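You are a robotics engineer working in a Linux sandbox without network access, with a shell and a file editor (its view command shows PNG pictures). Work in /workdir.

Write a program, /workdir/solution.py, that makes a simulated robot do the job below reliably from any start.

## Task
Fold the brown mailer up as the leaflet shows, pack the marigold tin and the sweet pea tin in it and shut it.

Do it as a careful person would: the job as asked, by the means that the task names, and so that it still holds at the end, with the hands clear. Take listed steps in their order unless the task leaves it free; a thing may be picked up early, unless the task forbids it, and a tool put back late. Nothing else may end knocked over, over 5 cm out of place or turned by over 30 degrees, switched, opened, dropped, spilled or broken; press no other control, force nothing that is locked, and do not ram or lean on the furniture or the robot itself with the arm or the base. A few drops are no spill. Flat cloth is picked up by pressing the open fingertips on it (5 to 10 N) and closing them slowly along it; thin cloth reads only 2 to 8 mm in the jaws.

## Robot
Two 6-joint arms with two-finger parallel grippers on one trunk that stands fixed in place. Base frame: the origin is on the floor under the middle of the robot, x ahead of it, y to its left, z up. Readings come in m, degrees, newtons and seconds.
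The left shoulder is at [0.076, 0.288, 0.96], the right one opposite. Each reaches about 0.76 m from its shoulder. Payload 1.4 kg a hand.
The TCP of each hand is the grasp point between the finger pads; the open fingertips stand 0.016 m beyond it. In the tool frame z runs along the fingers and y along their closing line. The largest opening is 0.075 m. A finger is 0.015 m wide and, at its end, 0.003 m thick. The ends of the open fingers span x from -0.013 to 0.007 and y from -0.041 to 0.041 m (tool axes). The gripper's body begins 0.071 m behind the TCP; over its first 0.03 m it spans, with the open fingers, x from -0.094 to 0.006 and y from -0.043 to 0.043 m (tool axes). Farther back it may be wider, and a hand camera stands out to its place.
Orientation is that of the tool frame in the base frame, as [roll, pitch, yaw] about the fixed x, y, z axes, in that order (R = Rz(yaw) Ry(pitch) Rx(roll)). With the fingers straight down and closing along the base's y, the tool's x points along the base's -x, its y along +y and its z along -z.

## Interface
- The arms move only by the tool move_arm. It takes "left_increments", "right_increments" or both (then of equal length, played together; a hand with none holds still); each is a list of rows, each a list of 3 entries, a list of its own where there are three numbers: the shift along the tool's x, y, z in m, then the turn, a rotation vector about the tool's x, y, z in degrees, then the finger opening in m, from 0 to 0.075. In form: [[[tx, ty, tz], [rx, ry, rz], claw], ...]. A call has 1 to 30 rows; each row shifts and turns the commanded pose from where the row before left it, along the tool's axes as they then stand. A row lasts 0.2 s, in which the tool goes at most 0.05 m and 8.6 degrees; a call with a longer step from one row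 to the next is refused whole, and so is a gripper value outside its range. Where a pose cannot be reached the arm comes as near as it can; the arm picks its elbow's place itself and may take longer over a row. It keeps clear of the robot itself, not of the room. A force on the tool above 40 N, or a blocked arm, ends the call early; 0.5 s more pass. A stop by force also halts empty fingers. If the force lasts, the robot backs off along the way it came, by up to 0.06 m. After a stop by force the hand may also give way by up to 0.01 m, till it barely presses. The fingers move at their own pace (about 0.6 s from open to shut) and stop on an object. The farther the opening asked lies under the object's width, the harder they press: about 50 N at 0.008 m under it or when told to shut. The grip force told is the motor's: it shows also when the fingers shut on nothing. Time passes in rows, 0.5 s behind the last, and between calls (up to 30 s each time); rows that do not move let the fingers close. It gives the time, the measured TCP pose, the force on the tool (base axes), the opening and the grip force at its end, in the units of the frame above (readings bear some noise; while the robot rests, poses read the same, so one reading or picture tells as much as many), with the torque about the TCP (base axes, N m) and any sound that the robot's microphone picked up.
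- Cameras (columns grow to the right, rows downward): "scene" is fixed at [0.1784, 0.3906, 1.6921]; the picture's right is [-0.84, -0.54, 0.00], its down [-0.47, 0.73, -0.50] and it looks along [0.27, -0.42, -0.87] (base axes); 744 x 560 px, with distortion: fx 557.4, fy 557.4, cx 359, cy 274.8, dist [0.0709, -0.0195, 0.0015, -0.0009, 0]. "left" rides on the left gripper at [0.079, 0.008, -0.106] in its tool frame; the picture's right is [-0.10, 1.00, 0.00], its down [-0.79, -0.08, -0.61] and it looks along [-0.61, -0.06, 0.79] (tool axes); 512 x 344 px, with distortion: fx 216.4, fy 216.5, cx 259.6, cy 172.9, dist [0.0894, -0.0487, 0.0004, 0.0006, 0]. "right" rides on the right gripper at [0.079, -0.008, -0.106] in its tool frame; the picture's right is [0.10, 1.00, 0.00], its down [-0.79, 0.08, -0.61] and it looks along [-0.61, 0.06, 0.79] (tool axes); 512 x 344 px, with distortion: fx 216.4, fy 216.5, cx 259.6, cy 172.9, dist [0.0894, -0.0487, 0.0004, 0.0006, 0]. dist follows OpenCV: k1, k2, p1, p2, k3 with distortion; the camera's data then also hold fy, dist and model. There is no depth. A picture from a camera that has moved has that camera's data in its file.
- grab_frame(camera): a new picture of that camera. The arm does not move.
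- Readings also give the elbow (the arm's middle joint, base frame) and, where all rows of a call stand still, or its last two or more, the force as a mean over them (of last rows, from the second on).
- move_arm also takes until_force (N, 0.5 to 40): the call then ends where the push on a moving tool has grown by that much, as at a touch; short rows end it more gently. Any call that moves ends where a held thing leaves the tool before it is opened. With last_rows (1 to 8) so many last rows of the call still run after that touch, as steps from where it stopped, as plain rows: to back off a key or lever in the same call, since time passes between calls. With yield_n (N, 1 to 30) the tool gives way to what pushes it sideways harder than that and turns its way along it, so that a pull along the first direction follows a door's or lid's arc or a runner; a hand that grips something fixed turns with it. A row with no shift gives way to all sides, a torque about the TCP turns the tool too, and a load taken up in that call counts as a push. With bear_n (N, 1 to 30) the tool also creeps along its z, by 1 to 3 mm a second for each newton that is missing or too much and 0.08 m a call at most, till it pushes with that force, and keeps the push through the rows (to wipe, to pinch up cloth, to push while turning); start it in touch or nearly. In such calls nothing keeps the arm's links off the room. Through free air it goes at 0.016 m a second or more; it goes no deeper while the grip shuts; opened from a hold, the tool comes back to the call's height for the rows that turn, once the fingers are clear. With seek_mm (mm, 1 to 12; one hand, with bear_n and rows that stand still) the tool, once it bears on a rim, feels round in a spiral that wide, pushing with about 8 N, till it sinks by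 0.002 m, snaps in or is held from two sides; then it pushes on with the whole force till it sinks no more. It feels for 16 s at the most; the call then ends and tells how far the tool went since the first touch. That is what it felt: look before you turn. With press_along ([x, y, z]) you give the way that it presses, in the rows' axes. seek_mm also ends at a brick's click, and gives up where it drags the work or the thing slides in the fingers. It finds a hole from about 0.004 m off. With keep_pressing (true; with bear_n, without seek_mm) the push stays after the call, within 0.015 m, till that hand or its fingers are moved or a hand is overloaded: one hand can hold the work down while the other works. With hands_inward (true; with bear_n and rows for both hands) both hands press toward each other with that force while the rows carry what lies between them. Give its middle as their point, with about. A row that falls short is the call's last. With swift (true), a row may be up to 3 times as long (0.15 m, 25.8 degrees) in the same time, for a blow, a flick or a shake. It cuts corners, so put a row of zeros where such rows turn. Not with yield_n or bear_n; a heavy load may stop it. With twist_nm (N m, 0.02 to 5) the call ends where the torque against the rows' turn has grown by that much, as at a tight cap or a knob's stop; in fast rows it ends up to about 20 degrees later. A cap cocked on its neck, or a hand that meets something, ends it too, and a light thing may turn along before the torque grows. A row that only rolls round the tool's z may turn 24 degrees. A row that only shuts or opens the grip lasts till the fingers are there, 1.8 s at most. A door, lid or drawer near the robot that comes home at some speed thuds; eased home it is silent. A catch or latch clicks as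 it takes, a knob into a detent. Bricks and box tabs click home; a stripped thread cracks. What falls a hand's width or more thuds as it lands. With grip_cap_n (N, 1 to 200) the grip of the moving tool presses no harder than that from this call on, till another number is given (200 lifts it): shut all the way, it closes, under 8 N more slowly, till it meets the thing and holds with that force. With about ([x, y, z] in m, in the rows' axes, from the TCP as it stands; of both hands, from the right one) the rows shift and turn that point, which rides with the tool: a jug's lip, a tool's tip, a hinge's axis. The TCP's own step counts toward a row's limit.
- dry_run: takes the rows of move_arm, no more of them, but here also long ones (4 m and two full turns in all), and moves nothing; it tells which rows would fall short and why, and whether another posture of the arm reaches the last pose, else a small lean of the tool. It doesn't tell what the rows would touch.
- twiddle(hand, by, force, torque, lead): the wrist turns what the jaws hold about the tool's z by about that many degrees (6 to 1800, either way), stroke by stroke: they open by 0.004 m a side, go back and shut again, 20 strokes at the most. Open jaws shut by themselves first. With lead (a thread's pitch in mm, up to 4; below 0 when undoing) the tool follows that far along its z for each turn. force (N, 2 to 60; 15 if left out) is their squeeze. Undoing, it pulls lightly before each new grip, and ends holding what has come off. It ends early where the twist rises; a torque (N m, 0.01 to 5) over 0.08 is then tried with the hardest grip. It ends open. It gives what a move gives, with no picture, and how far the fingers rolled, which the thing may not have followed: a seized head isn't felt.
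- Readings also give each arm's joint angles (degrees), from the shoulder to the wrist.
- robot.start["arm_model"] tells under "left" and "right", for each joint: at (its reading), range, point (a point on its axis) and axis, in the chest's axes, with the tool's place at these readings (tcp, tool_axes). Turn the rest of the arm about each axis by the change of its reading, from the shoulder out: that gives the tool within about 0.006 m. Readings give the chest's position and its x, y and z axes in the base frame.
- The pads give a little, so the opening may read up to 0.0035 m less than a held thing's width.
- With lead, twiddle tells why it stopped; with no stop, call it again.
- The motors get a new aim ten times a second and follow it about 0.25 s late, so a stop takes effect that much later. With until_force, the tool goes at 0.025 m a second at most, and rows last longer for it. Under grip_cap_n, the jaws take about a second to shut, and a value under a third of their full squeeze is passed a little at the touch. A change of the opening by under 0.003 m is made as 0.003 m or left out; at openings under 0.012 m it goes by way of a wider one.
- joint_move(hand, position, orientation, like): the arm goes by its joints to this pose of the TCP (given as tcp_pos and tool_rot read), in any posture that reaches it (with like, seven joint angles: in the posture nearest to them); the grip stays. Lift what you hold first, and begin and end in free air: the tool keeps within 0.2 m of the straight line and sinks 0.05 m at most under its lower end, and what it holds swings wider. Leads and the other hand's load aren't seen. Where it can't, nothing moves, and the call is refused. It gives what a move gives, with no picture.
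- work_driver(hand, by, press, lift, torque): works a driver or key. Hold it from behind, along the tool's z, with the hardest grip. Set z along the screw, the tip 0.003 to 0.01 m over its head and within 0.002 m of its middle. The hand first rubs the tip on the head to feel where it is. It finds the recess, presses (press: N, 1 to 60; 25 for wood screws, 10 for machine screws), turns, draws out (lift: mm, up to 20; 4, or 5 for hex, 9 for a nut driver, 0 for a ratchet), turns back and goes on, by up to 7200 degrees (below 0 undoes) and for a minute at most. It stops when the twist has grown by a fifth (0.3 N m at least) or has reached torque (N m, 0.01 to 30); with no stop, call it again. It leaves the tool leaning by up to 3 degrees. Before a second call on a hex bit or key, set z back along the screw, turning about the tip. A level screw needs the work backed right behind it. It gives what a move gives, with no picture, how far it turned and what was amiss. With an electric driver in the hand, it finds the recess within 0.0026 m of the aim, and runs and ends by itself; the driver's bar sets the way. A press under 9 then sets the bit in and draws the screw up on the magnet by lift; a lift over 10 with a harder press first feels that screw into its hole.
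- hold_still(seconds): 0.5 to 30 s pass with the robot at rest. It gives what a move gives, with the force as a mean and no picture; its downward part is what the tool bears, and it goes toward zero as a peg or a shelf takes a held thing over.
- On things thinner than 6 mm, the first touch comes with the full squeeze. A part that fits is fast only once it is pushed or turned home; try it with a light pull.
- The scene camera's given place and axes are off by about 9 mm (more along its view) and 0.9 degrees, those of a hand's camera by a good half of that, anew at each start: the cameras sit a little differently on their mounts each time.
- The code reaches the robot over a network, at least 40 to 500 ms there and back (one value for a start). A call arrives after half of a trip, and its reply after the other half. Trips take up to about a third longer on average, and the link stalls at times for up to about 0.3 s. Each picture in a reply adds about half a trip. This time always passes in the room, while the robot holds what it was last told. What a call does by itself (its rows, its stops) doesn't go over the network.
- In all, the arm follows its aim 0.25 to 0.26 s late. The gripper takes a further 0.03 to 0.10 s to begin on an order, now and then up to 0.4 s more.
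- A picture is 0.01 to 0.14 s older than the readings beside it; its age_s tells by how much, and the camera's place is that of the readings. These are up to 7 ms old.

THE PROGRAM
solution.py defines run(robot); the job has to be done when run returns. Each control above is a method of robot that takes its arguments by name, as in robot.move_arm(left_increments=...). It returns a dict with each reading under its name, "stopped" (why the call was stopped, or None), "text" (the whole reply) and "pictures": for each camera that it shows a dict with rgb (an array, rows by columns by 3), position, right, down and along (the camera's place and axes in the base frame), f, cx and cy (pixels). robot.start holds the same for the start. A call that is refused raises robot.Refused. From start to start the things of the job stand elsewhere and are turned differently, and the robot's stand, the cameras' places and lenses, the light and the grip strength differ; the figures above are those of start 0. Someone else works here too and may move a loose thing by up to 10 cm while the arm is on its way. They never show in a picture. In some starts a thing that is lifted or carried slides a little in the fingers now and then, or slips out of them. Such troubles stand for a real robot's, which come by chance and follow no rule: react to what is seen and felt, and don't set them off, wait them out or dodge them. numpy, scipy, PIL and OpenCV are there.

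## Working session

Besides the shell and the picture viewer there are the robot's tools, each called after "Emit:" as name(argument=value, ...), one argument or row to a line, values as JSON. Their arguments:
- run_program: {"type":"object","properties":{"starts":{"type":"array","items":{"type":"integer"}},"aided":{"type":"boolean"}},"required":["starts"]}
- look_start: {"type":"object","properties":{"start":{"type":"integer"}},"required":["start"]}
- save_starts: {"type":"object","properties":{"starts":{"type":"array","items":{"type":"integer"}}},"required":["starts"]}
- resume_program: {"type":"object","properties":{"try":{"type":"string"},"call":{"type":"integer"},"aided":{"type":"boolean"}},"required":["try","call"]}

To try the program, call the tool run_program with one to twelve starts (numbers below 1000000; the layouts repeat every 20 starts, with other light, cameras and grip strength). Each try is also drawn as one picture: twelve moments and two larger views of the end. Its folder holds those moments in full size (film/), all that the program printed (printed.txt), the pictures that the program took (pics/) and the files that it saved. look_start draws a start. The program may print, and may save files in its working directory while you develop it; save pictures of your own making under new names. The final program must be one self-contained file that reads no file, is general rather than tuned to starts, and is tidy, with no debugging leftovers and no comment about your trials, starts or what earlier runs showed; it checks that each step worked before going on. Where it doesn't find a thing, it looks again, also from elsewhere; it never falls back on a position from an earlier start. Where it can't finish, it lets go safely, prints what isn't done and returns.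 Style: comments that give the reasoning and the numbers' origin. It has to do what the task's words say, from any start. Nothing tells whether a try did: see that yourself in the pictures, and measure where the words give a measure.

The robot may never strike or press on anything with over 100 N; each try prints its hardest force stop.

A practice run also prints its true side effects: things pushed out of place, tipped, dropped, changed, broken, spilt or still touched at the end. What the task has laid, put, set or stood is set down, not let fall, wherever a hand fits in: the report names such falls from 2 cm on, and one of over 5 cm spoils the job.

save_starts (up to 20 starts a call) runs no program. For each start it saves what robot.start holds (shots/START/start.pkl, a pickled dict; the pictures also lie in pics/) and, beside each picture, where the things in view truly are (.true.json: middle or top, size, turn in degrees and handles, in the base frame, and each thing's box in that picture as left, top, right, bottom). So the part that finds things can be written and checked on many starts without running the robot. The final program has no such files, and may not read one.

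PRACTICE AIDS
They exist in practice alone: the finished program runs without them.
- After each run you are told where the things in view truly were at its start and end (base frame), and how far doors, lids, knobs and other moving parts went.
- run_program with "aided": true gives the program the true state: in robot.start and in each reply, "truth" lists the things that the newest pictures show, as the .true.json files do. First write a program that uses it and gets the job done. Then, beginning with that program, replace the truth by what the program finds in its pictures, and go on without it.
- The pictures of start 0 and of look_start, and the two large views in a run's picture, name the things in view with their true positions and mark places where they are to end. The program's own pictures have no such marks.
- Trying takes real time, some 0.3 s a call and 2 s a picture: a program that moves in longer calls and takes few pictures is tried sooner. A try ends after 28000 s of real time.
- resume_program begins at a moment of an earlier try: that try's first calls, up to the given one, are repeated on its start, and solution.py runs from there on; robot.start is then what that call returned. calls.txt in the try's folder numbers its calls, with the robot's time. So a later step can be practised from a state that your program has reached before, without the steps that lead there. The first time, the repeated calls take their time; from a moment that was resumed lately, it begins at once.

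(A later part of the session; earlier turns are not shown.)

Emit:
run_program(
  starts=[0,1,2,6,9,12,17,19],
  aided=true,
)

```text
start 0: the program ran to its end; ended at 3595 s after 1272 calls; force stops 0; side effects: none; picture: runs/080_start0/film.png
truly, at the start (base frame, m): brown mailer middle [0.374, 0.116, 0.741], turned -60.0 degrees; marigold tin middle [0.531, -0.302, 0.764], turned 38.0 degrees; brown mailer inside top [0.378, 0.118, 0.742], turned -60.0 degrees; sweet pea tin middle [0.469, -0.234, 0.764], turned 47.0 degrees; brown mailer front wall middle [0.306, 0.077, 0.741], turned to 0.0 degrees (shut 90.0, open 0.0); brown mailer right front ear middle [0.36, -0.015, 0.741], turned to -0.0 degrees (shut 90.0, open 0.0); brown mailer left front ear middle [0.254, 0.17, 0.741], turned to -0.0 degrees (shut 90.0, open 0.0); brown mailer right outer wall middle [0.43, 0.019, 0.741], turned to -0.0 degrees (shut 90.0, open 0.0); brown mailer left outer wall middle [0.319, 0.213, 0.741], turned to -0.0 degrees (shut 90.0, open 0.0); brown mailer back wall middle [0.443, 0.156, 0.741], turned to -0.0 degrees (shut 90.0, open 0.0); brown mailer right wall top middle [0.444, -0.006, 0.741], turned to 0.0 degrees (shut 90.0, open 0.0); brown mailer left wall top middle [0.304, 0.238, 0.741], turned to 0.0 degrees (shut 90.0, open 0.0); brown mailer right back ear middle [0.495, 0.062, 0.741], turned to 0.0 degrees (shut 90.0, open 0.0); brown mailer right inner wall middle [0.458, -0.03, 0.741], turned to 0.0 degrees (shut 90.0, open 0.0); brown mailer left back ear middle [0.389, 0.247, 0.741], turned to 0.0 degrees (shut 90.0, open 0.0); brown mailer left inner wall middle [0.291, 0.262, 0.741], turned to 0.0 degrees (shut 90.0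, open 0.0)
truly, at the end (base frame, m): brown mailer middle [0.328, 0.024, 0.741], turned 150.0 degrees; seed tin board middle [0.5, -0.268, 0.745], turned 42.0 degrees
truly, parts that move: brown mailer front wall turns from 90 (shut) to 0 (open) degrees: 0 at the start, 0 to 162.8 on the way, 91.5 at the end; brown mailer right front ear turns from 90 (shut) to 0 (open) degrees: -0 at the start, -73.1 to 157.9 on the way, 89.5 at the end; brown mailer left front ear turns from 90 (shut) to 0 (open) degrees: -0 at the start, -73.1 to 151.3 on the way, 89.5 at the end; brown mailer right outer wall turns from 90 (shut) to 0 (open) degrees: -0 at the start, -0.2 to 90.5 on the way, 89.5 at the end; brown mailer left outer wall turns from 90 (shut) to 0 (open) degrees: -0 at the start, -1.3 to 90.8 on the way, 89.6 at the end; brown mailer back wall turns from 90 (shut) to 0 (open) degrees: -0 at the start, -0 to 163.8 on the way, 91.5 at the end; brown mailer right wall top turns from 90 (shut) to 0 (open) degrees: 0 at the start, -0.6 to 92.1 on the way, 86.6 at the end; brown mailer left wall top turns from 90 (shut) to 0 (open) degrees: 0 at the start, -0.3 to 83.9 on the way, 77.1 at the end
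STOP 8 attempts to shut the lid have failed 1272 calls, cpu 301 again: {'prif': 3, 'flfei': 2, 'sfw': 3, 'rlfi': 2, 'rrf': 3, 'rrfi': 6, 'flw': 2, 'sl': 8} help 3

start 1: the program ran to its end; ended at 30 s after 12 calls; force stops 0; side effects: none; picture: runs/080_start1/film.png
truly, at the start (base frame, m): brown mailer middle [0.205, 0.174, 0.741], turned -76.0 degrees; marigold tin middle [0.243, -0.078, 0.764], turned -97.0 degrees; brown mailer inside top [0.209, 0.175, 0.742], turned -76.0 degrees; sweet pea tin middle [0.335, -0.082, 0.764], turned -88.0 degrees; brown mailer left lid wing middle [0.337, 0.306, 0.741], turned to 0.0 degrees (shut 90.0, open 0.0); brown mailer lid middle [0.358, 0.212, 0.741], turned to -0.0 degrees (shut 90.0, open 0.0); brown mailer back wall middle [0.282, 0.193, 0.741], turned to -0.0 degrees (shut 90.0, open 0.0); brown mailer left back ear middle [0.255, 0.296, 0.741], turned to 0.0 degrees (shut 90.0, open 0.0); brown mailer tuck flap middle [0.431, 0.23, 0.741], turned to -0.0 degrees (shut 90.0, open 0.0); seed tin board middle [0.289, -0.08, 0.745], turned -92.0 degrees; brown mailer right lid wing middle [0.383, 0.118, 0.741], turned to 0.0 degrees (shut 90.0, open 0.0); brown mailer right inner wall middle [0.245, 0.011, 0.741], turned to -0.0 degrees (shut 90.0, open 0.0); brown mailer left outer wall middle [0.178, 0.283, 0.741], turned to -0.0 degrees (shut 90.0, open 0.0); brown mailer right wall top middle [0.239, 0.038, 0.741], turned to -0.0 degrees (shut 90.0, open 0.0); brown mailer left wall top middle [0.172, 0.311, 0.741], turned to 0.0 degrees (shut 90.0, open 0.0); brown mailer right back ear middle [0.306, 0.089, 0.741], turned to 0.0 degrees (shut 90.0, open 0.0)
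truly, at the end (base frame, m): brown mailer middle [0.205, 0.174, 0.741], turned -76.0 degrees; marigold tin middle [0.243, -0.078, 0.764], turned -97.0 degrees; brown mailer inside top [0.209, 0.175, 0.742], turned -76.0 degrees; sweet pea tin middle [0.335, -0.082, 0.764], turned -88.0 degrees; brown mailer left lid wing middle [0.337, 0.306, 0.741], turned to 0.0 degrees (shut 90.0, open 0.0); brown mailer left inner wall middle [0.165, 0.338, 0.741], turned to 0.0 degrees (shut 90.0, open 0.0); brown mailer left back ear middle [0.255, 0.296, 0.741], turned to 0.0 degrees (shut 90.0, open 0.0); brown mailer left wall top middle [0.172, 0.311, 0.741], turned to 0.0 degrees (shut 90.0, open 0.0); brown mailer left outer wall middle [0.178, 0.283, 0.741], turned to -0.0 degrees (shut 90.0, open 0.0); brown mailer lid middle [0.358, 0.212, 0.741], turned to -0.0 degrees (shut 90.0, open 0.0); brown mailer tuck flap middle [0.431, 0.23, 0.741], turned to -0.0 degrees (shut 90.0, open 0.0); brown mailer back wall middle [0.282, 0.193, 0.741], turned to -0.0 degrees (shut 90.0, open 0.0); yellow t-shirt middle [0.61, -0.306, 0.768], its own corners (two of the hem, then the upper outer ends) [[0.547, -0.288, 0.742], [0.576, -0.375, 0.742], [0.606, -0.402, 0.741], [0.566, -0.224, 0.741]], the middle of its top edge [0.71, -0.327, 0.742], 20% lying open
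truly, parts that move: brown mailer left lid wing turns from 90 (shut) to 0 (open) degrees: 0 at the start, 0 to 0 on the way, 0 at the end; brown mailer lid turns from 90 (shut) to 0 (open) degrees: -0 at the start, -0 to -0 on the way, -0 at the end; brown mailer back wall turns from 90 (shut) to 0 (open) degrees: -0 at the start, -0 to -0 on the way, -0 at the end; brown mailer left back ear turns from 90 (shut) to 0 (open) degrees: 0 at the start, 0 to 0 on the way, 0 at the end; brown mailer tuck flap turns from 90 (shut) to 0 (open) degrees: -0 at the start, -0 to -0 on the way, -0 at the end; brown mailer right lid wing turns from 90 (shut) to 0 (open) degrees: 0 at the start, 0 to 0 on the way, 0 at the end; brown mailer right inner wall turns from 90 (shut) to 0 (open) degrees: -0 at the start, -0 to -0 on the way, -0 at the end; brown mailer left outer wall turns from 90 (shut) to 0 (open) degrees: -0 at the start, -0 to -0 on the way, -0 at the end
STOP the left arm stopped: row 20 (row 20: the arm would meet the robot's body; short by 0.004 m and 2.0 degrees) 12 calls, cpu 2 again: {} help 0

start 2: the program ran to its end; ended at 1238 s after 359 calls; force stops 0; side effects: none; picture: runs/080_start2/film.png
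truly, at the start (base frame, m): brown mailer middle [0.29, 0.258, 0.741], turned -86.0 degrees; marigold tin middle [0.412, -0.043, 0.764], turned 90.0 degrees; brown mailer inside top [0.294, 0.259, 0.742], turned -86.0 degrees; sweet pea tin middle [0.32, -0.05, 0.764], turned 99.0 degrees; brown mailer left outer wall middle [0.282, 0.37, 0.741], turned to -0.0 degrees (shut 90.0, open 0.0); brown mailer left back ear middle [0.36, 0.371, 0.741], turned to 0.0 degrees (shut 90.0, open 0.0); brown mailer left wall top middle [0.28, 0.398, 0.741], turned to 0.0 degrees (shut 90.0, open 0.0); brown mailer left inner wall middle [0.278, 0.426, 0.741], turned to 0.0 degrees (shut 90.0, open 0.0); brown mailer left front ear middle [0.204, 0.359, 0.741], turned to -0.0 degrees (shut 90.0, open 0.0); brown mailer left lid wing middle [0.442, 0.367, 0.741], turned to 0.0 degrees (shut 90.0, open 0.0); brown mailer back wall middle [0.369, 0.264, 0.741], turned to -0.0 degrees (shut 90.0, open 0.0); brown mailer front wall middle [0.211, 0.253, 0.741], turned to 0.0 degrees (shut 90.0, open 0.0); brown mailer lid middle [0.447, 0.27, 0.741], turned to -0.0 degrees (shut 90.0, open 0.0); brown mailer tuck flap middle [0.522, 0.275, 0.741], turned to -0.0 degrees (shut 90.0, open 0.0); brown mailer right back ear middle [0.375, 0.158, 0.741], turned to 0.0 degrees (shut 90.0, open 0.0); brown mailer right outer wall middle [0.298, 0.147, 0.741], turned to -0.0 degrees (shut 90.0, open 0.0)
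truly, at the end (base frame, m): brown mailer middle [0.326, 0.121, 0.741], turned -2.0 degrees; marigold tin middle [0.412, -0.043, 0.764], turned 90.0 degrees; brown mailer inside top [0.326, 0.125, 0.742], turned -2.0 degrees; sweet pea tin middle [0.32, -0.05, 0.764], turned 99.0 degrees; brown mailer tuck flap middle [0.328, 0.184, 0.92], turned to 11.5 degrees (shut 90.0, open 0.0); brown mailer lid middle [0.327, 0.179, 0.845], turned to -9.8 degrees (shut 90.0, open 0.0); brown mailer left lid wing middle [0.231, 0.182, 0.847], turned to 0.1 degrees (shut 90.0, open 0.0); brown mailer right lid wing middle [0.424, 0.177, 0.847], turned to -1.4 degrees (shut 90.0, open 0.0); brown mailer left back ear middle [0.227, 0.191, 0.766], turned to -41.8 degrees (shut 90.0, open 0.0); brown mailer back wall middle [0.327, 0.173, 0.767], turned to 92.1 degrees (shut 90.0, open 0.0); brown mailer right back ear middle [0.428, 0.186, 0.766], turned to -41.8 degrees (shut 90.0, open 0.0)
truly, parts that move: brown mailer left outer wall turns from 90 (shut) to 0 (open) degrees: -0 at the start, -0.1 to 0.2 on the way, 0 at the end; brown mailer left back ear turns from 90 (shut) to 0 (open) degrees: 0 at the start, -78.6 to 0.1 on the way, -41.8 at the end; brown mailer left wall top turns from 90 (shut) to 0 (open) degrees: 0 at the start, 0 to 13.3 on the way, 0.5 at the end; brown mailer left inner wall turns from 90 (shut) to 0 (open) degrees: 0 at the start, -0.4 to 28.4 on the way, 8 at the end; brown mailer left front ear turns from 90 (shut) to 0 (open) degrees: -0 at the start, -0 to 0.2 on the way, 0.2 at the end; brown mailer left lid wing turns from 90 (shut) to 0 (open) degrees: 0 at the start, 0 to 0.1 on the way, 0.1 at the end; brown mailer back wall turns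 from 90 (shut) to 0 (open) degrees: -0 at the start, -0.1 to 164.3 on the way, 92.1 at the end; brown mailer front wall turns from 90 (shut) to 0 (open) degrees: 0 at the start, 0 to 40 on the way, 14.9 at the end
STOP 8 attempts to raise the front wall have failed 359 calls, cpu 287 again: {'prif': 2, 'pff': 4, 'rfw': 8} help 0

start 6: the program ran to its end; ended at 302 s after 100 calls; force stops 0; side effects: none; picture: runs/080_start6/film.png
truly, at the start (base frame, m): brown mailer middle [0.439, 0.224, 0.741], turned -109.0 degrees; marigold tin middle [0.476, -0.135, 0.764], turned -60.0 degrees; brown mailer inside top [0.443, 0.223, 0.742], turned -109.0 degrees; sweet pea tin middle [0.551, -0.083, 0.764], turned -51.0 degrees; brown mailer front wall middle [0.364, 0.25, 0.741], turned to 0.0 degrees (shut 90.0, open 0.0); brown mailer right front ear middle [0.33, 0.149, 0.741], turned to -0.0 degrees (shut 90.0, open 0.0); brown mailer right outer wall middle [0.402, 0.118, 0.741], turned to -0.0 degrees (shut 90.0, open 0.0); brown mailer right wall top middle [0.393, 0.091, 0.741], turned to 0.0 degrees (shut 90.0, open 0.0); brown mailer left front ear middle [0.401, 0.35, 0.741], turned to -0.0 degrees (shut 90.0, open 0.0); brown mailer right inner wall middle [0.384, 0.065, 0.741], turned to 0.0 degrees (shut 90.0, open 0.0); brown mailer left outer wall middle [0.476, 0.33, 0.741], turned to -0.0 degrees (shut 90.0, open 0.0); brown mailer back wall middle [0.514, 0.198, 0.741], turned to -0.0 degrees (shut 90.0, open 0.0); brown mailer right back ear middle [0.477, 0.098, 0.741], turned to 0.0 degrees (shut 90.0, open 0.0); brown mailer left wall top middle [0.485, 0.356, 0.741], turned to 0.0 degrees (shut 90.0, open 0.0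); brown mailer left inner wall middle [0.494, 0.383, 0.741], turned to 0.0 degrees (shut 90.0, open 0.0); brown mailer left back ear middle [0.548, 0.299, 0.741], turned to 0.0 degrees (shut 90.0, open 0.0)
truly, at the end (base frame, m): brown mailer middle [0.44, 0.225, 0.741], turned -109.0 degrees; marigold tin middle [0.476, -0.135, 0.764], turned -60.0 degrees; brown mailer inside top [0.443, 0.223, 0.742], turned -109.0 degrees; sweet pea tin middle [0.551, -0.083, 0.764], turned -51.0 degrees; brown mailer left front ear middle [0.401, 0.351, 0.741], turned to 0.0 degrees (shut 90.0, open 0.0); brown mailer left inner wall middle [0.495, 0.383, 0.741], turned to -0.0 degrees (shut 90.0, open 0.0); brown mailer left wall top middle [0.486, 0.357, 0.741], turned to -0.0 degrees (shut 90.0, open 0.0); brown mailer left outer wall middle [0.476, 0.33, 0.741], turned to 0.0 degrees (shut 90.0, open 0.0); brown mailer front wall middle [0.365, 0.251, 0.741], turned to 0.0 degrees (shut 90.0, open 0.0); brown mailer left back ear middle [0.548, 0.3, 0.741], turned to 0.0 degrees (shut 90.0, open 0.0); brown mailer right front ear middle [0.331, 0.15, 0.741], turned to 0.0 degrees (shut 90.0, open 0.0)
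truly, parts that move: brown mailer front wall turns from 90 (shut) to 0 (open) degrees: 0 at the start, 0 to 0 on the way, 0 at the end; brown mailer right front ear turns from 90 (shut) to 0 (open) degrees: -0 at the start, -0 to -0 on the way, 0 at the end; brown mailer right outer wall turns from 90 (shut) to 0 (open) degrees: -0 at the start, -0 to -0 on the way, 0 at the end; brown mailer right wall top turns from 90 (shut) to 0 (open) degrees: 0 at the start, 0 to 0 on the way, -0 at the end; brown mailer left front ear turns from 90 (shut) to 0 (open) degrees: -0 at the start, -0 to -0 on the way, 0 at the end; brown mailer right inner wall turns from 90 (shut) to 0 (open) degrees: 0 at the start, 0 to 0 on the way, -0 at the end; brown mailer left outer wall turns from 90 (shut) to 0 (open) degrees: -0 at the start, -0 to -0 on the way, 0 at the end; brown mailer back wall turns from 90 (shut) to 0 (open) degrees: -0 at the start, -0 to -0 on the way, -0 at the end
STOP the marigold tin is nowhere to be seen 100 calls, cpu 24 again: {} help 0

start 9: the program ran to its end; ended at 2429 s after 828 calls; force stops 0; side effects: none; picture: runs/080_start9/film.png
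truly, at the start (base frame, m): brown mailer middle [0.31, 0.165, 0.741], turned -95.0 degrees; marigold tin middle [0.437, -0.232, 0.764], turned 49.0 degrees; brown mailer inside top [0.314, 0.165, 0.742], turned -95.0 degrees; sweet pea tin middle [0.363, -0.178, 0.764], turned 58.0 degrees; brown mailer back wall middle [0.39, 0.159, 0.741], turned to -0.0 degrees (shut 90.0, open 0.0); brown mailer left back ear middle [0.397, 0.265, 0.741], turned to 0.0 degrees (shut 90.0, open 0.0); brown mailer left outer wall middle [0.319, 0.277, 0.741], turned to -0.0 degrees (shut 90.0, open 0.0); brown mailer lid middle [0.468, 0.152, 0.741], turned to -0.0 degrees (shut 90.0, open 0.0); brown mailer front wall middle [0.231, 0.171, 0.741], turned to 0.0 degrees (shut 90.0, open 0.0); brown mailer right back ear middle [0.379, 0.052, 0.741], turned to 0.0 degrees (shut 90.0, open 0.0); brown mailer left wall top middle [0.322, 0.305, 0.741], turned to 0.0 degrees (shut 90.0, open 0.0); brown mailer right outer wall middle [0.301, 0.053, 0.741], turned to -0.0 degrees (shut 90.0, open 0.0); brown mailer left lid wing middle [0.477, 0.248, 0.741], turned to 0.0 degrees (shut 90.0, open 0.0); brown mailer left front ear middle [0.241, 0.278, 0.741], turned to -0.0 degrees (shut 90.0, open 0.0); brown mailer left inner wall middle [0.324, 0.333, 0.741], turned to 0.0 degrees (shut 90.0, open 0.0); brown mailer right wall top middle [0.299, 0.025, 0.741], turned to 0.0 degrees (shut 90.0, open 0.0)
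truly, at the end (base frame, m): brown mailer middle [0.297, 0.055, 0.741], turned -106.0 degrees; marigold tin middle [0.437, -0.233, 0.764], turned 51.0 degrees; brown mailer inside top [0.3, 0.054, 0.742], turned -106.0 degrees; sweet pea tin middle [0.361, -0.181, 0.764], turned 59.0 degrees; seed tin board middle [0.399, -0.207, 0.745], turned 55.0 degrees; brown mailer left inner wall middle [0.323, 0.147, 0.794], turned to 70.2 degrees (shut 90.0, open 0.0); brown mailer left outer wall middle [0.325, 0.154, 0.761], turned to 50.2 degrees (shut 90.0, open 0.0); brown mailer left lid wing middle [0.4, 0.127, 0.844], turned to -0.0 degrees (shut 90.0, open 0.0); brown mailer left front ear middle [0.29, 0.145, 0.766], turned to 86.7 degrees (shut 90.0, open 0.0); brown mailer left back ear middle [0.354, 0.13, 0.769], turned to 79.8 degrees (shut 90.0, open 0.0); new plum jam jar middle [0.63, 0.83, 0.896], turned -10.0 degrees
truly, parts that move: brown mailer back wall turns from 90 (shut) to 0 (open) degrees: -0 at the start, -0.1 to 163.4 on the way, 80.9 at the end; brown mailer left back ear turns from 90 (shut) to 0 (open) degrees: 0 at the start, -74.2 to 149.9 on the way, 79.8 at the end; brown mailer left outer wall turns from 90 (shut) to 0 (open) degrees: -0 at the start, -0.2 to 91.2 on the way, 50.2 at the end; brown mailer lid turns from 90 (shut) to 0 (open) degrees: -0 at the start, -29 to 23.9 on the way, -10.1 at the end; brown mailer front wall turns from 90 (shut) to 0 (open) degrees: 0 at the start, 0 to 162.6 on the way, 89.4 at the end; brown mailer right back ear turns from 90 (shut) to 0 (open) degrees: 0 at the start, -74.2 to 141.5 on the way, 74.2 at the end; brown mailer left wall top turns from 90 (shut) to 0 (open) degrees: 0 at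 the start, 0 to 71.5 on the way, 39.6 at the end; brown mailer right outer wall turns from 90 (shut) to 0 (open) degrees: -0 at the start, -0.1 to 2.8 on the way, 0.6 at the end
STOP 8 attempts to roll the left flap in have failed 828 calls, cpu 209 again: {'pff': 2, 'flfei': 3, 'sfw': 5, 'rlfi': 8} help 2

start 12: the program ran to its end; ended at 1174 s after 436 calls; force stops 0; side effects: none; picture: runs/080_start12/film.png
truly, at the start (base frame, m): brown mailer middle [0.324, -0.018, 0.741], turned -109.0 degrees; marigold tin middle [0.374, -0.239, 0.764], turned -141.0 degrees; brown mailer inside top [0.328, -0.019, 0.742], turned -109.0 degrees; sweet pea tin middle [0.437, -0.306, 0.764], turned -133.0 degrees; brown mailer front wall middle [0.249, 0.008, 0.741], turned to 0.0 degrees (shut 90.0, open 0.0); brown mailer left front ear middle [0.286, 0.108, 0.741], turned to -0.0 degrees (shut 90.0, open 0.0); brown mailer right front ear middle [0.215, -0.093, 0.741], turned to -0.0 degrees (shut 90.0, open 0.0); brown mailer left outer wall middle [0.361, 0.088, 0.741], turned to -0.0 degrees (shut 90.0, open 0.0); brown mailer right outer wall middle [0.287, -0.124, 0.741], turned to -0.0 degrees (shut 90.0, open 0.0); brown mailer back wall middle [0.399, -0.044, 0.741], turned to -0.0 degrees (shut 90.0, open 0.0); seed tin board middle [0.406, -0.272, 0.745], turned -137.0 degrees; brown mailer left wall top middle [0.37, 0.114, 0.741], turned to 0.0 degrees (shut 90.0, open 0.0); brown mailer right wall top middle [0.277, -0.15, 0.741], turned to 0.0 degrees (shut 90.0, open 0.0); brown mailer right inner wall middle [0.268, -0.177, 0.741], turned to 0.0 degrees (shut 90.0, open 0.0); brown mailer left back ear middle [0.433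, 0.057, 0.741], turned to 0.0 degrees (shut 90.0, open 0.0); brown mailer right back ear middle [0.362, -0.144, 0.741], turned to 0.0 degrees (shut 90.0, open 0.0)
truly, at the end (base frame, m): brown mailer middle [0.294, 0.065, 0.741], turned -16.0 degrees; marigold tin middle [0.374, -0.239, 0.764], turned -141.0 degrees; brown mailer inside top [0.296, 0.069, 0.742], turned -16.0 degrees; sweet pea tin middle [0.437, -0.306, 0.764], turned -133.0 degrees; seed tin board middle [0.406, -0.272, 0.745], turned -137.0 degrees; brown mailer tuck flap middle [0.313, 0.131, 0.919], turned to 11.8 degrees (shut 90.0, open 0.0); brown mailer left lid wing middle [0.218, 0.151, 0.847], turned to 0.2 degrees (shut 90.0, open 0.0); yellow t-shirt middle [0.66, -0.456, 0.768], its own corners (two of the hem, then the upper outer ends) [[0.597, -0.438, 0.742], [0.625, -0.525, 0.742], [0.656, -0.552, 0.741], [0.616, -0.374, 0.741]], the middle of its top edge [0.759, -0.477, 0.742], 20% lying open; brown mailer lid middle [0.311, 0.124, 0.845], turned to -8.2 degrees (shut 90.0, open 0.0); brown mailer left back ear middle [0.215, 0.158, 0.765], turned to -39.4 degrees (shut 90.0, open 0.0)
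truly, parts that move: brown mailer front wall turns from 90 (shut) to 0 (open) degrees: 0 at the start, 0 to 10.5 on the way, 10.5 at the end; brown mailer left front ear turns from 90 (shut) to 0 (open) degrees: -0 at the start, -0 to -0 on the way, 0 at the end; brown mailer right front ear turns from 90 (shut) to 0 (open) degrees: -0 at the start, -0 to 0.1 on the way, 0.1 at the end; brown mailer left outer wall turns from 90 (shut) to 0 (open) degrees: -0 at the start, -0.1 to 0.1 on the way, 0 at the end; brown mailer right outer wall turns from 90 (shut) to 0 (open) degrees: -0 at the start, -0 to 0.1 on the way, -0 at the end; brown mailer back wall turns from 90 (shut) to 0 (open) degrees: -0 at the start, -0.1 to 163.7 on the way, 89.6 at the end; brown mailer left wall top turns from 90 (shut) to 0 (open) degrees: 0 at the start, -0.4 to 0.6 on the way, 0 at the end; brown mailer right wall top turns from 90 (shut) to 0 (open) degrees: 0 at the start, 0 to 13.6 on the way, 0.4 at the end
STOP 8 attempts to raise the front wall have failed 436 calls, cpu 123 again: {'pff': 5, 'rfw': 8} help 0

start 17: the program ran to its end; ended at 3380 s after 1297 calls; force stops 0; side effects: none; picture: runs/080_start17/film.png
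truly, at the start (base frame, m): brown mailer middle [0.356, 0.076, 0.741], turned -77.0 degrees; marigold tin middle [0.4, -0.254, 0.764], turned -82.0 degrees; brown mailer inside top [0.36, 0.076, 0.742], turned -77.0 degrees; sweet pea tin middle [0.49, -0.235, 0.764], turned -74.0 degrees; brown mailer front wall middle [0.279, 0.058, 0.741], turned to 0.0 degrees (shut 90.0, open 0.0); brown mailer left front ear middle [0.256, 0.162, 0.741], turned to -0.0 degrees (shut 90.0, open 0.0); brown mailer left outer wall middle [0.331, 0.185, 0.741], turned to -0.0 degrees (shut 90.0, open 0.0); brown mailer left wall top middle [0.324, 0.212, 0.741], turned to 0.0 degrees (shut 90.0, open 0.0); brown mailer back wall middle [0.434, 0.094, 0.741], turned to -0.0 degrees (shut 90.0, open 0.0); brown mailer left back ear middle [0.408, 0.197, 0.741], turned to 0.0 degrees (shut 90.0, open 0.0); brown mailer right front ear middle [0.304, -0.046, 0.741], turned to -0.0 degrees (shut 90.0, open 0.0); brown mailer right outer wall middle [0.381, -0.034, 0.741], turned to -0.0 degrees (shut 90.0, open 0.0); brown mailer left inner wall middle [0.318, 0.239, 0.741], turned to 0.0 degrees (shut 90.0, open 0.0); seed tin board middle [0.445, -0.244, 0.745], turned -78.0 degrees; brown mailer right wall top middle [0.388, -0.061, 0.741], turned to 0.0 degrees (shut 90.0, open 0.0); brown mailer right back ear middle [0.456, -0.011, 0.741], turned to 0.0 degrees (shut 90.0, open 0.0)
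truly, at the end (base frame, m): seed tin board middle [0.445, -0.244, 0.745], turned -78.0 degrees
truly, parts that move: brown mailer front wall turns from 90 (shut) to 0 (open) degrees: 0 at the start, 0 to 162.9 on the way, 89.6 at the end; brown mailer left front ear turns from 90 (shut) to 0 (open) degrees: -0 at the start, -73.2 to 152.7 on the way, 89.5 at the end; brown mailer left outer wall turns from 90 (shut) to 0 (open) degrees: -0 at the start, -6.6 to 91.8 on the way, 89.5 at the end; brown mailer left wall top turns from 90 (shut) to 0 (open) degrees: 0 at the start, 0 to 96.1 on the way, 87.4 at the end; brown mailer back wall turns from 90 (shut) to 0 (open) degrees: -0 at the start, -0.1 to 163.1 on the way, 90.8 at the end; brown mailer left back ear turns from 90 (shut) to 0 (open) degrees: 0 at the start, -73.5 to 144.4 on the way, 89.5 at the end; brown mailer right front ear turns from 90 (shut) to 0 (open) degrees: -0 at the start, -73.2 to 153 on the way, 89.5 at the end; brown mailer right outer wall turns from 90 (shut) to 0 (open) degrees: -0 at the start, -0.1 to 90.5 on the way, 89.5 at the end
DONE 1297 calls, cpu 292 again: {'flfei': 2, 'sbw': 2, 'sfw': 4, 'rlf': 3, 'rrfi': 7, 'frw': 2, 'sl': 6} help 0

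start 19: the program ran to its end; ended at 1096 s after 459 calls; force stops 0; side effects: none; picture: runs/080_start19/film.png
truly, at the start (base frame, m): brown mailer middle [0.475, 0.219, 0.741], turned -94.0 degrees; marigold tin middle [0.554, -0.193, 0.764], turned -7.0 degrees; brown mailer inside top [0.479, 0.218, 0.742], turned -94.0 degrees; sweet pea tin middle [0.559, -0.102, 0.764], turned 1.0 degrees; brown mailer left front ear middle [0.405, 0.331, 0.741], turned to -0.0 degrees (shut 90.0, open 0.0); brown mailer left inner wall middle [0.488, 0.386, 0.741], turned to 0.0 degrees (shut 90.0, open 0.0); brown mailer left wall top middle [0.485, 0.358, 0.741], turned to 0.0 degrees (shut 90.0, open 0.0); brown mailer left outer wall middle [0.483, 0.33, 0.741], turned to -0.0 degrees (shut 90.0, open 0.0); brown mailer front wall middle [0.396, 0.225, 0.741], turned to 0.0 degrees (shut 90.0, open 0.0); seed tin board middle [0.557, -0.147, 0.745], turned -3.0 degrees; brown mailer left back ear middle [0.561, 0.319, 0.741], turned to 0.0 degrees (shut 90.0, open 0.0)
truly, at the end (base frame, m): brown mailer middle [0.487, 0.247, 0.741], turned 172.0 degrees; marigold tin middle [0.554, -0.193, 0.764], turned -7.0 degrees; brown mailer inside top [0.487, 0.243, 0.742], turned 172.0 degrees; sweet pea tin middle [0.559, -0.102, 0.764], turned 1.0 degrees; brown mailer right front ear middle [0.392, 0.338, 0.745], turned to 0.0 degrees (shut 90.0, open 0.0); brown mailer right inner wall middle [0.321, 0.27, 0.747], turned to 12.8 degrees (shut 90.0, open 0.0); brown mailer right wall top middle [0.348, 0.266, 0.741], turned to 0.2 degrees (shut 90.0, open 0.0); brown mailer front wall middle [0.498, 0.325, 0.745], turned to 9.5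 degrees (shut 90.0, open 0.0); brown mailer right outer wall middle [0.376, 0.262, 0.741], turned to 0.0 degrees (shut 90.0, open 0.0); brown mailer right lid wing middle [0.379, 0.173, 0.808], turned to -1.4 degrees (shut 90.0, open 0.0); brown mailer tuck flap middle [0.477, 0.177, 0.879], turned to -12.3 degrees (shut 90.0, open 0.0); brown mailer right back ear middle [0.371, 0.186, 0.748], turned to 0.1 degrees (shut 90.0, open 0.0); brown mailer left front ear middle [0.604, 0.309, 0.745], turned to 0.0 degrees (shut 90.0, open 0.0); brown mailer lid middle [0.475, 0.16, 0.806], turned to 90.3 degrees (shut 90.0, open 0.0); brown mailer back wall middle [0.476, 0.169, 0.749], turned to 16.8 degrees (shut 90.0, open 0.0); brown mailer left outer wall middle [0.598, 0.231, 0.741], turned to 0.0 degrees (shut 90.0, open 0.0)
truly, parts that move: brown mailer left front ear turns from 90 (shut) to 0 (open) degrees: -0 at the start, -0 to 0.1 on the way, 0 at the end; brown mailer left inner wall turns from 90 (shut) to 0 (open) degrees: 0 at the start, -0.4 to 36.2 on the way, 12.3 at the end; brown mailer left wall top turns from 90 (shut) to 0 (open) degrees: 0 at the start, -0.3 to 0.9 on the way, -0 at the end; brown mailer left outer wall turns from 90 (shut) to 0 (open) degrees: -0 at the start, -0.1 to 0.1 on the way, 0 at the end; brown mailer front wall turns from 90 (shut) to 0 (open) degrees: 0 at the start, 0 to 9.5 on the way, 9.5 at the end; brown mailer left back ear turns from 90 (shut) to 0 (open) degrees: 0 at the start, 0 to 0.1 on the way, 0 at the end; brown mailer back wall turns from 90 (shut) to 0 (open) degrees: -0 at the start, -0.1 to 44.1 on the way, 16.8 at the end; brown mailer right front ear turns from 90 (shut) to 0 (open) degrees: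 -0 at the start, -0 to -0 on the way, 0 at the end
STOP 8 attempts to prise the tuck flap have failed 459 calls, cpu 87 again: {'ptf': 8} help 1
```

```bash
cd /workdir; cat runs/080_start17/story.txt; cat /tmp/mall.txt | grep -E "^(DONE|STOP|CRASH|\[)" | cut -c1-200
```

```text
survey 78 359,62,-79 edge 259 l 903,110,-6 mt 387,-270,0 spt 478,-256,0 b 433,-263,99 scene 4
78 plif ;l 0 ;1 0.93 li=11 |
102 prif ;r 6 ;3 0.94 ri=8 |
124 pff ;to 375,90,15 ;l 0 ;6 0.95 | ;l 0 ;8 0.90 f=15 |
168 ptf ;l 12 ;10 0.96 t=15 |
188 rbw ;to 375,30,0 ;l 0 ;13 0.93 | slid41 ;to 375,30,0 ;l 0 ;16 0.92 | slid42 ;to 375,30,0 ;l 0 ;19 0.91 | slid22 ;l 10 ;22 0.84 b=89 l=-8 lbe=-38 rbe=-38 |
275 rfw ;r 0 ;25 0.84 f=90 lfe=-37 rfe=-37 |
300 flbei ;to 375,30,-90 ;l 0 ;27 0.84 | ;to 375,30,-90 ;l 0 ;29 0.85 b=86 | ;l 0 ;32 0.81 lbe=74 |
354 flfei ;l 0 ;35 0.84 lfe=5 | slid28
380 flfei ;l 8 ;38 0.85 f=83 lfe=79 |
403 frbei ;r 0 ;41 0.81 b=72 rbe=76 |
427 frfei ;r 8 ;44 0.86 f=79 rfe=81 |
451 sbw ;l 48 ;46 0.80 b=89 |
469 sfw ;l 24 ;48 0.76 f=89 |
484 sfw ;l 24 ;50 0.76 |
499 sfw ;l 24 ;52 0.77 b=86 |
514 sfw ;to 400,30,-75 ;l 0 ;54 0.87 | ;l 16 ;56 0.87 |
546 rlf ;l 18 ;! the left arm stopped: row 25 (row 25: the arm would meet the robot's body;short by 0.011 m and 2.0 degrees) ['begin', 'begin', 'come'] ;58 0.85 |
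562 rlf ;l 18 ;! the left arm stopped: row 25 (row 25: the arm would meet the robot's body;short by 0.01 m and 2.0 degrees) ['begin', 'begin', 'come'] ;60 0.85 |
579 rlf ;to 350,120,-90 ;l 0 ;62 0.87 | ;l 18 ;65 0.83 f=83 b=78 lo=46 lt=13 li=15 |
619 sbw ;l 48 ;67 0.81 b=88 lo=42 lbe=84 |
636 rlfi ;l 24 ;[click, click] ;70 0.81 f=87 lo=90 lt=88 li=92 lfe=89 lbe=89 | lfe+7 lbe+6
670 rrf ;r 18 ;73 0.78 ro=46 rt=18 ri=12 rfe=84 rbe=84 |
692 rrfi ;r 12 ;! the left arm stopped: row 16 (row 16: the arm would meet the robot's body;short by 0.003 m and 1.0 degrees) ['begin', 'begin', 'take_hold'] ;75 0.76 |
708 rrfi ;r 12 ;! the left arm stopped: row 12 (row 12: the arm would meet the robot's body;short by 0.003 m and 1.0 degrees) ['begin', 'begin', 'take_hold'] ;77 0.77 |
724 rrfi ;to 375,60,-90 ;l 0 ;79 0.78 | ;r 18 ;[click, click] ;82 0.76 ro=90 rt=89 ri=92 rfe=90 rbe=90 |
772 rrfi ;to 350,0,-75 ;l 0 ;84 0.81 | ;r 24 ;! the left arm stopped: row 18 (row 18: the arm would meet the robot's body;short by 0.003 m and 1.0 degrees) ['begin', 'begin', 'take_hold'] ;86 0.80 |
804 rrfi ;to 400,-30,-90 ;l 0 ;88 0.77 | ;r 18 ;91 0.76 |
847 rrfi ;to 350,180,-75 ;l 0 ;93 0.78 f=90 | ;r 18 ;! the left arm stopped: row 10 (row 10: the arm would meet the robot's body;short by 0.003 m and 1.0 degrees) ['begin', 'begin', 'take_hold'] ;95 0.81 |
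880 rrfi ;to 450,30,-90 ;l 0 ;97 0.76 | ;r 18 ;100 0.78 |
923 flw ;l 50 ;103 0.78 l=-1 lw=98 |
946 frw ;r 60~5 ;106 0.76 b=91 l=5 rw=35 | slid12
973 frw ;to 375,30,-75 ;l 0~5 ;108 0.78 | ;r 50~5 ;111 0.80 rw=98 |
1016 bt ;to 375,60,-45 ;l 0 ;113 0.80 | ;l 60 ;116 0.76 l=-22 t=49 |
1057 pmt ;r 27 ;tin 387,-274 ;tin -37,14 ;119 0.79 lw=95 |
1090 pspt ;r 27 ;tin 454,-273 ;tin 453,-274 ;tin 38,4 ;122 0.79 |
1121 ll ;to 375,-30,45 ;r 0 ;124 0.81 | ;r 40 ;126 0.78 l=28 |
1150 sl ;r 20 ;129 0.76 l=50 |
1176 sl ;r 10 ;132 0.73 |
1201 sl ;r 10 ;135 0.73 l=55 |
1224 sl ;to 400,60,0 ;r 0 ;138 0.73 |
1246 sl ;to 400,60,0 ;r 0 ;141 0.74 |
1271 sl ;to 375,60,0 ;r 0 ;144 0.85 l=92 t=88 |
DONE
DONE 486 calls, cpu 121 again: {} help 0
DONE
STOP 8 attempts to raise the front wall have failed 165 calls, cpu 278 again: {'rfw': 8} help 0
STOP 8 attempts to raise the front wall have failed
STOP 8 attempts to raise the front wall have failed 166 calls, cpu 246 again: {'rfw': 8} help 0
STOP 8 attempts to raise the front wall have failed
STOP 8 attempts to raise the front wall have failed 168 calls, cpu 284 again: {'rfw': 8} help 0
STOP 8 attempts to raise the front wall have failed
DONE 463 calls, cpu 127 again: {} help 0
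DONE
DONE 426 calls, cpu 114 again: {} help 0
DONE
DONE 462 calls, cpu 119 again: {} help 0
DONE
STOP 8 attempts to raise the front wall have failed 178 calls, cpu 251 again: {'rfw': 8} help 0
STOP 8 attempts to raise the front wall have failed
STOP 8 attempts to raise the front wall have failed 180 calls, cpu 241 again: {'rfw': 8} help 0
STOP 8 attempts to raise the front wall have failed
STOP 8 attempts to raise the front wall have failed 171 calls, cpu 279 again: {'rfw': 8} help 0
STOP 8 attempts to raise the front wall have failed
DONE 470 calls, cpu 129 again: {} help 0
DONE
DONE 434 calls, cpu 112 again: {} help 0
DONE
```

View /workdir/runs/080_start17/film.png

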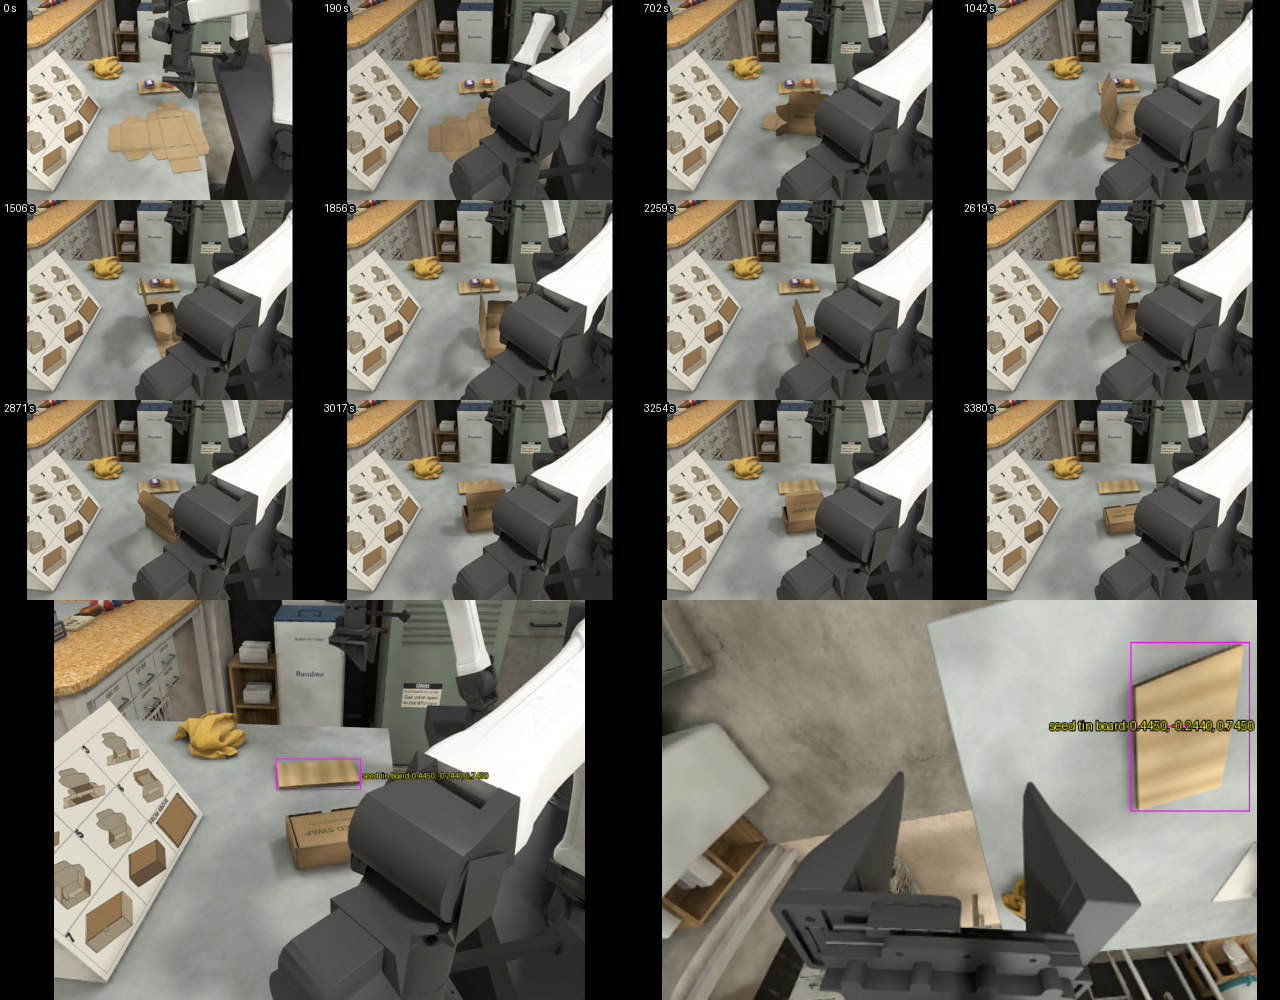

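```bash
cd /workdir; for s in 0 9; do echo "== $s"; cat runs/080_start$s/story.txt | sed 's/there is no place for the box where the arms can work on it/NOPLACE/; s/the arm would meet the robot.s body/BODY/; s/arm stopped: row [0-9]* (row//'; done
```

```text
== 0

survey 76 379,119,-60 edge 257 l 879,41,0 mt 531,-300,0 spt 468,-231,0 b 498,-267,-137 scene 4
76 plif ;to 375,180,-75 ;l 0 ;2 0.95 | slid12 ;l 0 ;4 0.95 li=14 |
121 prif ;l 0 ;6 0.95 ri=10 |
145 pff ;l 6 ;8 0.95 f=14 |
170 ptf ;to 375,60,15 ;l 0 ;11 0.93 | slid22 ;l 12 ;13 0.95 t=14 |
215 rbw ;to 375,60,15 ;l 0 ;16 0.89 | slid65 ;l 10 ;19 0.88 b=93 l=-9 lbe=-41 rbe=-41 |
265 rfw ;r 10 ;22 0.85 f=91 lfe=-37 rfe=-37 |
291 flbei ;to 350,60,-90 ;l 0 ;24 0.84 | ;to 350,60,-90 ;l 0 ;26 0.88 b=90 | ;l 0 ;29 0.86 b=83 lbe=76 |
344 flfei ;l 8 ;32 0.87 lfe=0 | slid33
369 flfei ;l 8 ;35 0.88 f=83 lfe=78 |
392 frbei ;r 5 ;38 0.83 b=77 rbe=76 |
417 frfei ;r 8 ;41 0.87 rfe=83 |
439 sbw ;l 40 ;43 0.83 b=92 |
456 sfw ;r 24 ;! the right  2: BODY;short by 0.015 m and 0.0 degrees) ['square_wall', 'take_hold', 'play'] ;45 0.86 |
468 sfw ;l 24 ;47 0.78 f=91 |
483 sfw ;l 24 ;49 0.84 |
498 rlf ;l 18 ;52 0.82 f=83 b=82 lo=46 lt=12 li=18 |
521 rlfi ;l 18 ;55 0.82 lo=90 lt=79 li=100 lfe=89 lbe=89 | li-12 lfe+5 HELP
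553 rlfi ;l 24 ;58 0.83 | lt-22 lfe+6 HELP
584 rrf ;r 18 ;! the right  2: BODY;short by 0.013 m and 0.0 degrees) ['raise_flap', 'wedge', 'play'] ;61 0.76 | lt+12
602 prif ;! NOPLACE ['arrange', 'bring_to_hand', 'best_place'] ;62 0.72 | lt+12 lw-9
609 prif ;! NOPLACE ['arrange', 'bring_to_hand', 'best_place'] ;63 0.72 | lt+12 lw-10
616 rrf ;r 12 ;66 0.77 ro=7 | f+6 b+6 l-8 lt+12 rw-9
641 rrf ;r 12 ;69 0.73 ro=46 rt=12 ri=14 rbe=80 | lt+12
667 rrfi ;to 350,90,-90 ;l 0 ;71 0.80 f=89 | lw-6 ;r 12 ;! the left  12: BODY;short by 0.004 m and 1.0 degrees) ['begin', 'begin', 'take_hold'] ;73 0.78 | lw-5
698 rrfi ;r 12 ;! the left  11: BODY;short by 0.004 m and 1.0 degrees) ['begin', 'begin', 'take_hold'] ;75 0.80 | lw-6
714 rrfi ;to 350,30,-75 ;l 0 ;77 0.77 | lt+12 ;r 12 ;! the left  9: BODY;short by 0.004 m and 1.0 degrees) ['begin', 'begin', 'take_hold'] ;79 0.77 | lw-6
747 rrfi ;to 350,-30,-90 ;l 0 ;81 0.74 | rw-6 ;r 12 ;! the left  17: BODY;short by 0.003 m and 1.0 degrees) ['begin', 'begin', 'take_hold'] ;83 0.73 | rw-7
779 rrfi ;to 425,-30,-90 ;l 0 ;85 0.76 rfe=86 | ;r 12 ;[click, click] ;88 0.77 b=87 ro=90 rt=88 ri=92 rfe=90 rbe=89 |
822 rrfi ;to 425,60,-90 ;l 0 ;90 0.76 | ;r 18 ;93 0.79 |
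866 flw ;l 60 ;96 0.76 b=92 l=-1 lw=28 | slid36
891 flw ;to 350,0,-105 ;l 0 ;98 0.77 | ;l 50 ;101 0.80 lw=99 |
934 frw ;to 375,0,-90 ;l 0~5 ;103 0.78 | ;r 55~5 ;106 0.77 rw=98 |
978 bt ;l 40 ;109 0.76 b=87 l=-23 t=50 |
1004 pmt ;r 27 ;tin 529,-306 ;tin -34,3 ;112 0.74 |
1035 pspt ;r 27 ;tin 468,-233 ;tin 39,6 ;115 0.74 |
1066 ll ;to 375,60,135 ;l 0 ;117 0.74 | ;to 375,60,135 ;l 0 ;119 0.77 | ;l 10 ;121 0.83 b=92 l=25 |
1109 sl ;l 10 ;124 0.91 l=49 t=46 | l-22 t+6 HELP
1130 sl ;l 10 ;! the right  1: BODY;short by 0.003 m and 5.0 degrees) ['begin', 'begin', 'come'] ;125 0.82 |
1140 sl ;l 10 ;128 0.86 |
1166 sl ;to 375,60,165 ;l 10 ;131 0.86 l=56 t=51 |
1191 sl ;to 375,60,165 ;l 10 ;134 0.87 |
1217 sl ;to 375,60,165 ;l 10 ;137 0.87 |
1243 sl ;to 375,30,165 ;to 375,30,165 ;to 375,30,165 ;r 40~12 ;139 0.82 t=47 | slid58 ;to 375,30,165 ;! no hand can slide the box ['arrange', 'bring_to_hand', 'slide_toward'] ;140 0.81 lw=94 |
1265 sl ;to 400,30,165 ;to 400,30,165 ;to 400,30,165 ;! no hand can slide the box ['arrange', 'bring_to_hand', 'slide_toward'] ;141 0.82 |
STOP 8 attempts to shut the lid have failed
== 9

survey 78 305,168,-94 edge 209 l 849,183,6 mt 431,-230,0 spt 356,-176,0 b 391,-205,-125 scene 4
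78 plif ;l 0 ;1 0.92 li=10 |
100 prif ;l 0 ;3 0.91 ri=11 |
122 pff ;to 350,90,15 ;l 0 ;6 0.92 | slid28 ;l 0 ;8 0.88 f=8 |
164 pff ;l 0 ;10 0.87 f=20 |
188 ptf ;l 0 ;12 0.91 t=12 |
209 rbw ;to 350,90,15 ;l 0~5 ;15 0.90 | ;to 350,90,15 ;l 0~5 ;18 0.92 | slid69 ;l 20~5 ;21 0.90 b=89 l=-10 lbe=-38 rbe=-38 |
277 rfw ;r 10 ;24 0.88 f=90 lfe=-37 rfe=-37 |
304 flbei ;to 350,120,-90 ;l 0 ;26 0.89 | ;l 0 ;29 0.83 b=83 lbe=79 |
346 flfei ;l 8 ;32 0.88 lfe=-1 | slid36
368 flfei ;l 0 ;35 0.84 lfe=5 | slid34
393 flfei ;to 350,60,-120 ;l 0 ;37 0.80 | ;l 0 ;40 0.81 f=83 lfe=80 |
432 frbei ;to 425,90,-105 ;l 0 ;42 0.77 f=88 rbe=-29 | ;to 425,90,-105 ;l 0 ;44 0.85 | ;r 0 ;47 0.83 b=70 rbe=75 |
487 frfei ;r 0 ;50 0.86 f=81 rfe=78 |
510 sbw ;l 40 ;52 0.76 b=90 |
525 sfw ;l 24 ;54 0.77 f=90 |
540 sfw ;l 24 ;56 0.77 |
555 sfw ;l 24 ;58 0.79 |
570 sfw ;to 325,60,-120 ;l 0 ;60 0.84 b=87 | ;to 325,60,-120 ;l 0 ;62 0.81 | ;l 16 ;64 0.77 | f-10
619 sfw ;l 24 ;66 0.80 | f-6
636 rlf ;l 18 ;69 0.79 f=84 b=81 lo=47 lt=17 li=13 |
662 rlfi ;l 24 ;72 0.81 lo=51 lt=40 li=66 | lfe-31 lbe-29 HELP
691 rlfi ;l 24 ;75 0.82 li=70 | lfe-58 lbe+6 HELP
721 rlfi ;to 300,60,-105 ;l 0 ;77 0.84 f=89 lfe=86 | ;to 300,60,-105 ;l 0 ;79 0.80 | ;l 18 ;! the right  13: BODY;short by 0.005 m and 1.0 degrees) ['begin', 'begin', 'take_hold'] ;81 0.83 |
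768 rlfi ;to 325,210,-90 ;l 0 ;! the left  2: BODY;short by 0.012 m and 0.0 degrees) ['arrange', 'bring_to_hand', 'slide_toward'] ;83 0.80 |
780 rlfi ;to 325,30,-135 ;l 0 ;! the left  2: BODY;short by 0.006 m and 0.0 degrees) ['arrange', 'bring_to_hand', 'slide_toward'] ;85 0.81 |
792 rlfi ;to 325,30,-135 ;l 0 ;! the left  2: BODY;short by 0.009 m and 0.0 degrees) ['arrange', 'bring_to_hand', 'slide_toward'] ;87 0.81 |
804 rlfi ;to 325,30,-135 ;l 0 ;! the left  2: BODY;short by 0.007 m and 0.0 degrees) ['arrange', 'bring_to_hand', 'slide_toward'] ;89 0.81 |
816 rlfi ;to 325,30,-135 ;l 0 ;! the left  2: BODY;short by 0.006 m and 0.0 degrees) ['arrange', 'bring_to_hand', 'slide_toward'] ;91 0.80 |
STOP 8 attempts to roll the left flap in have failed
```

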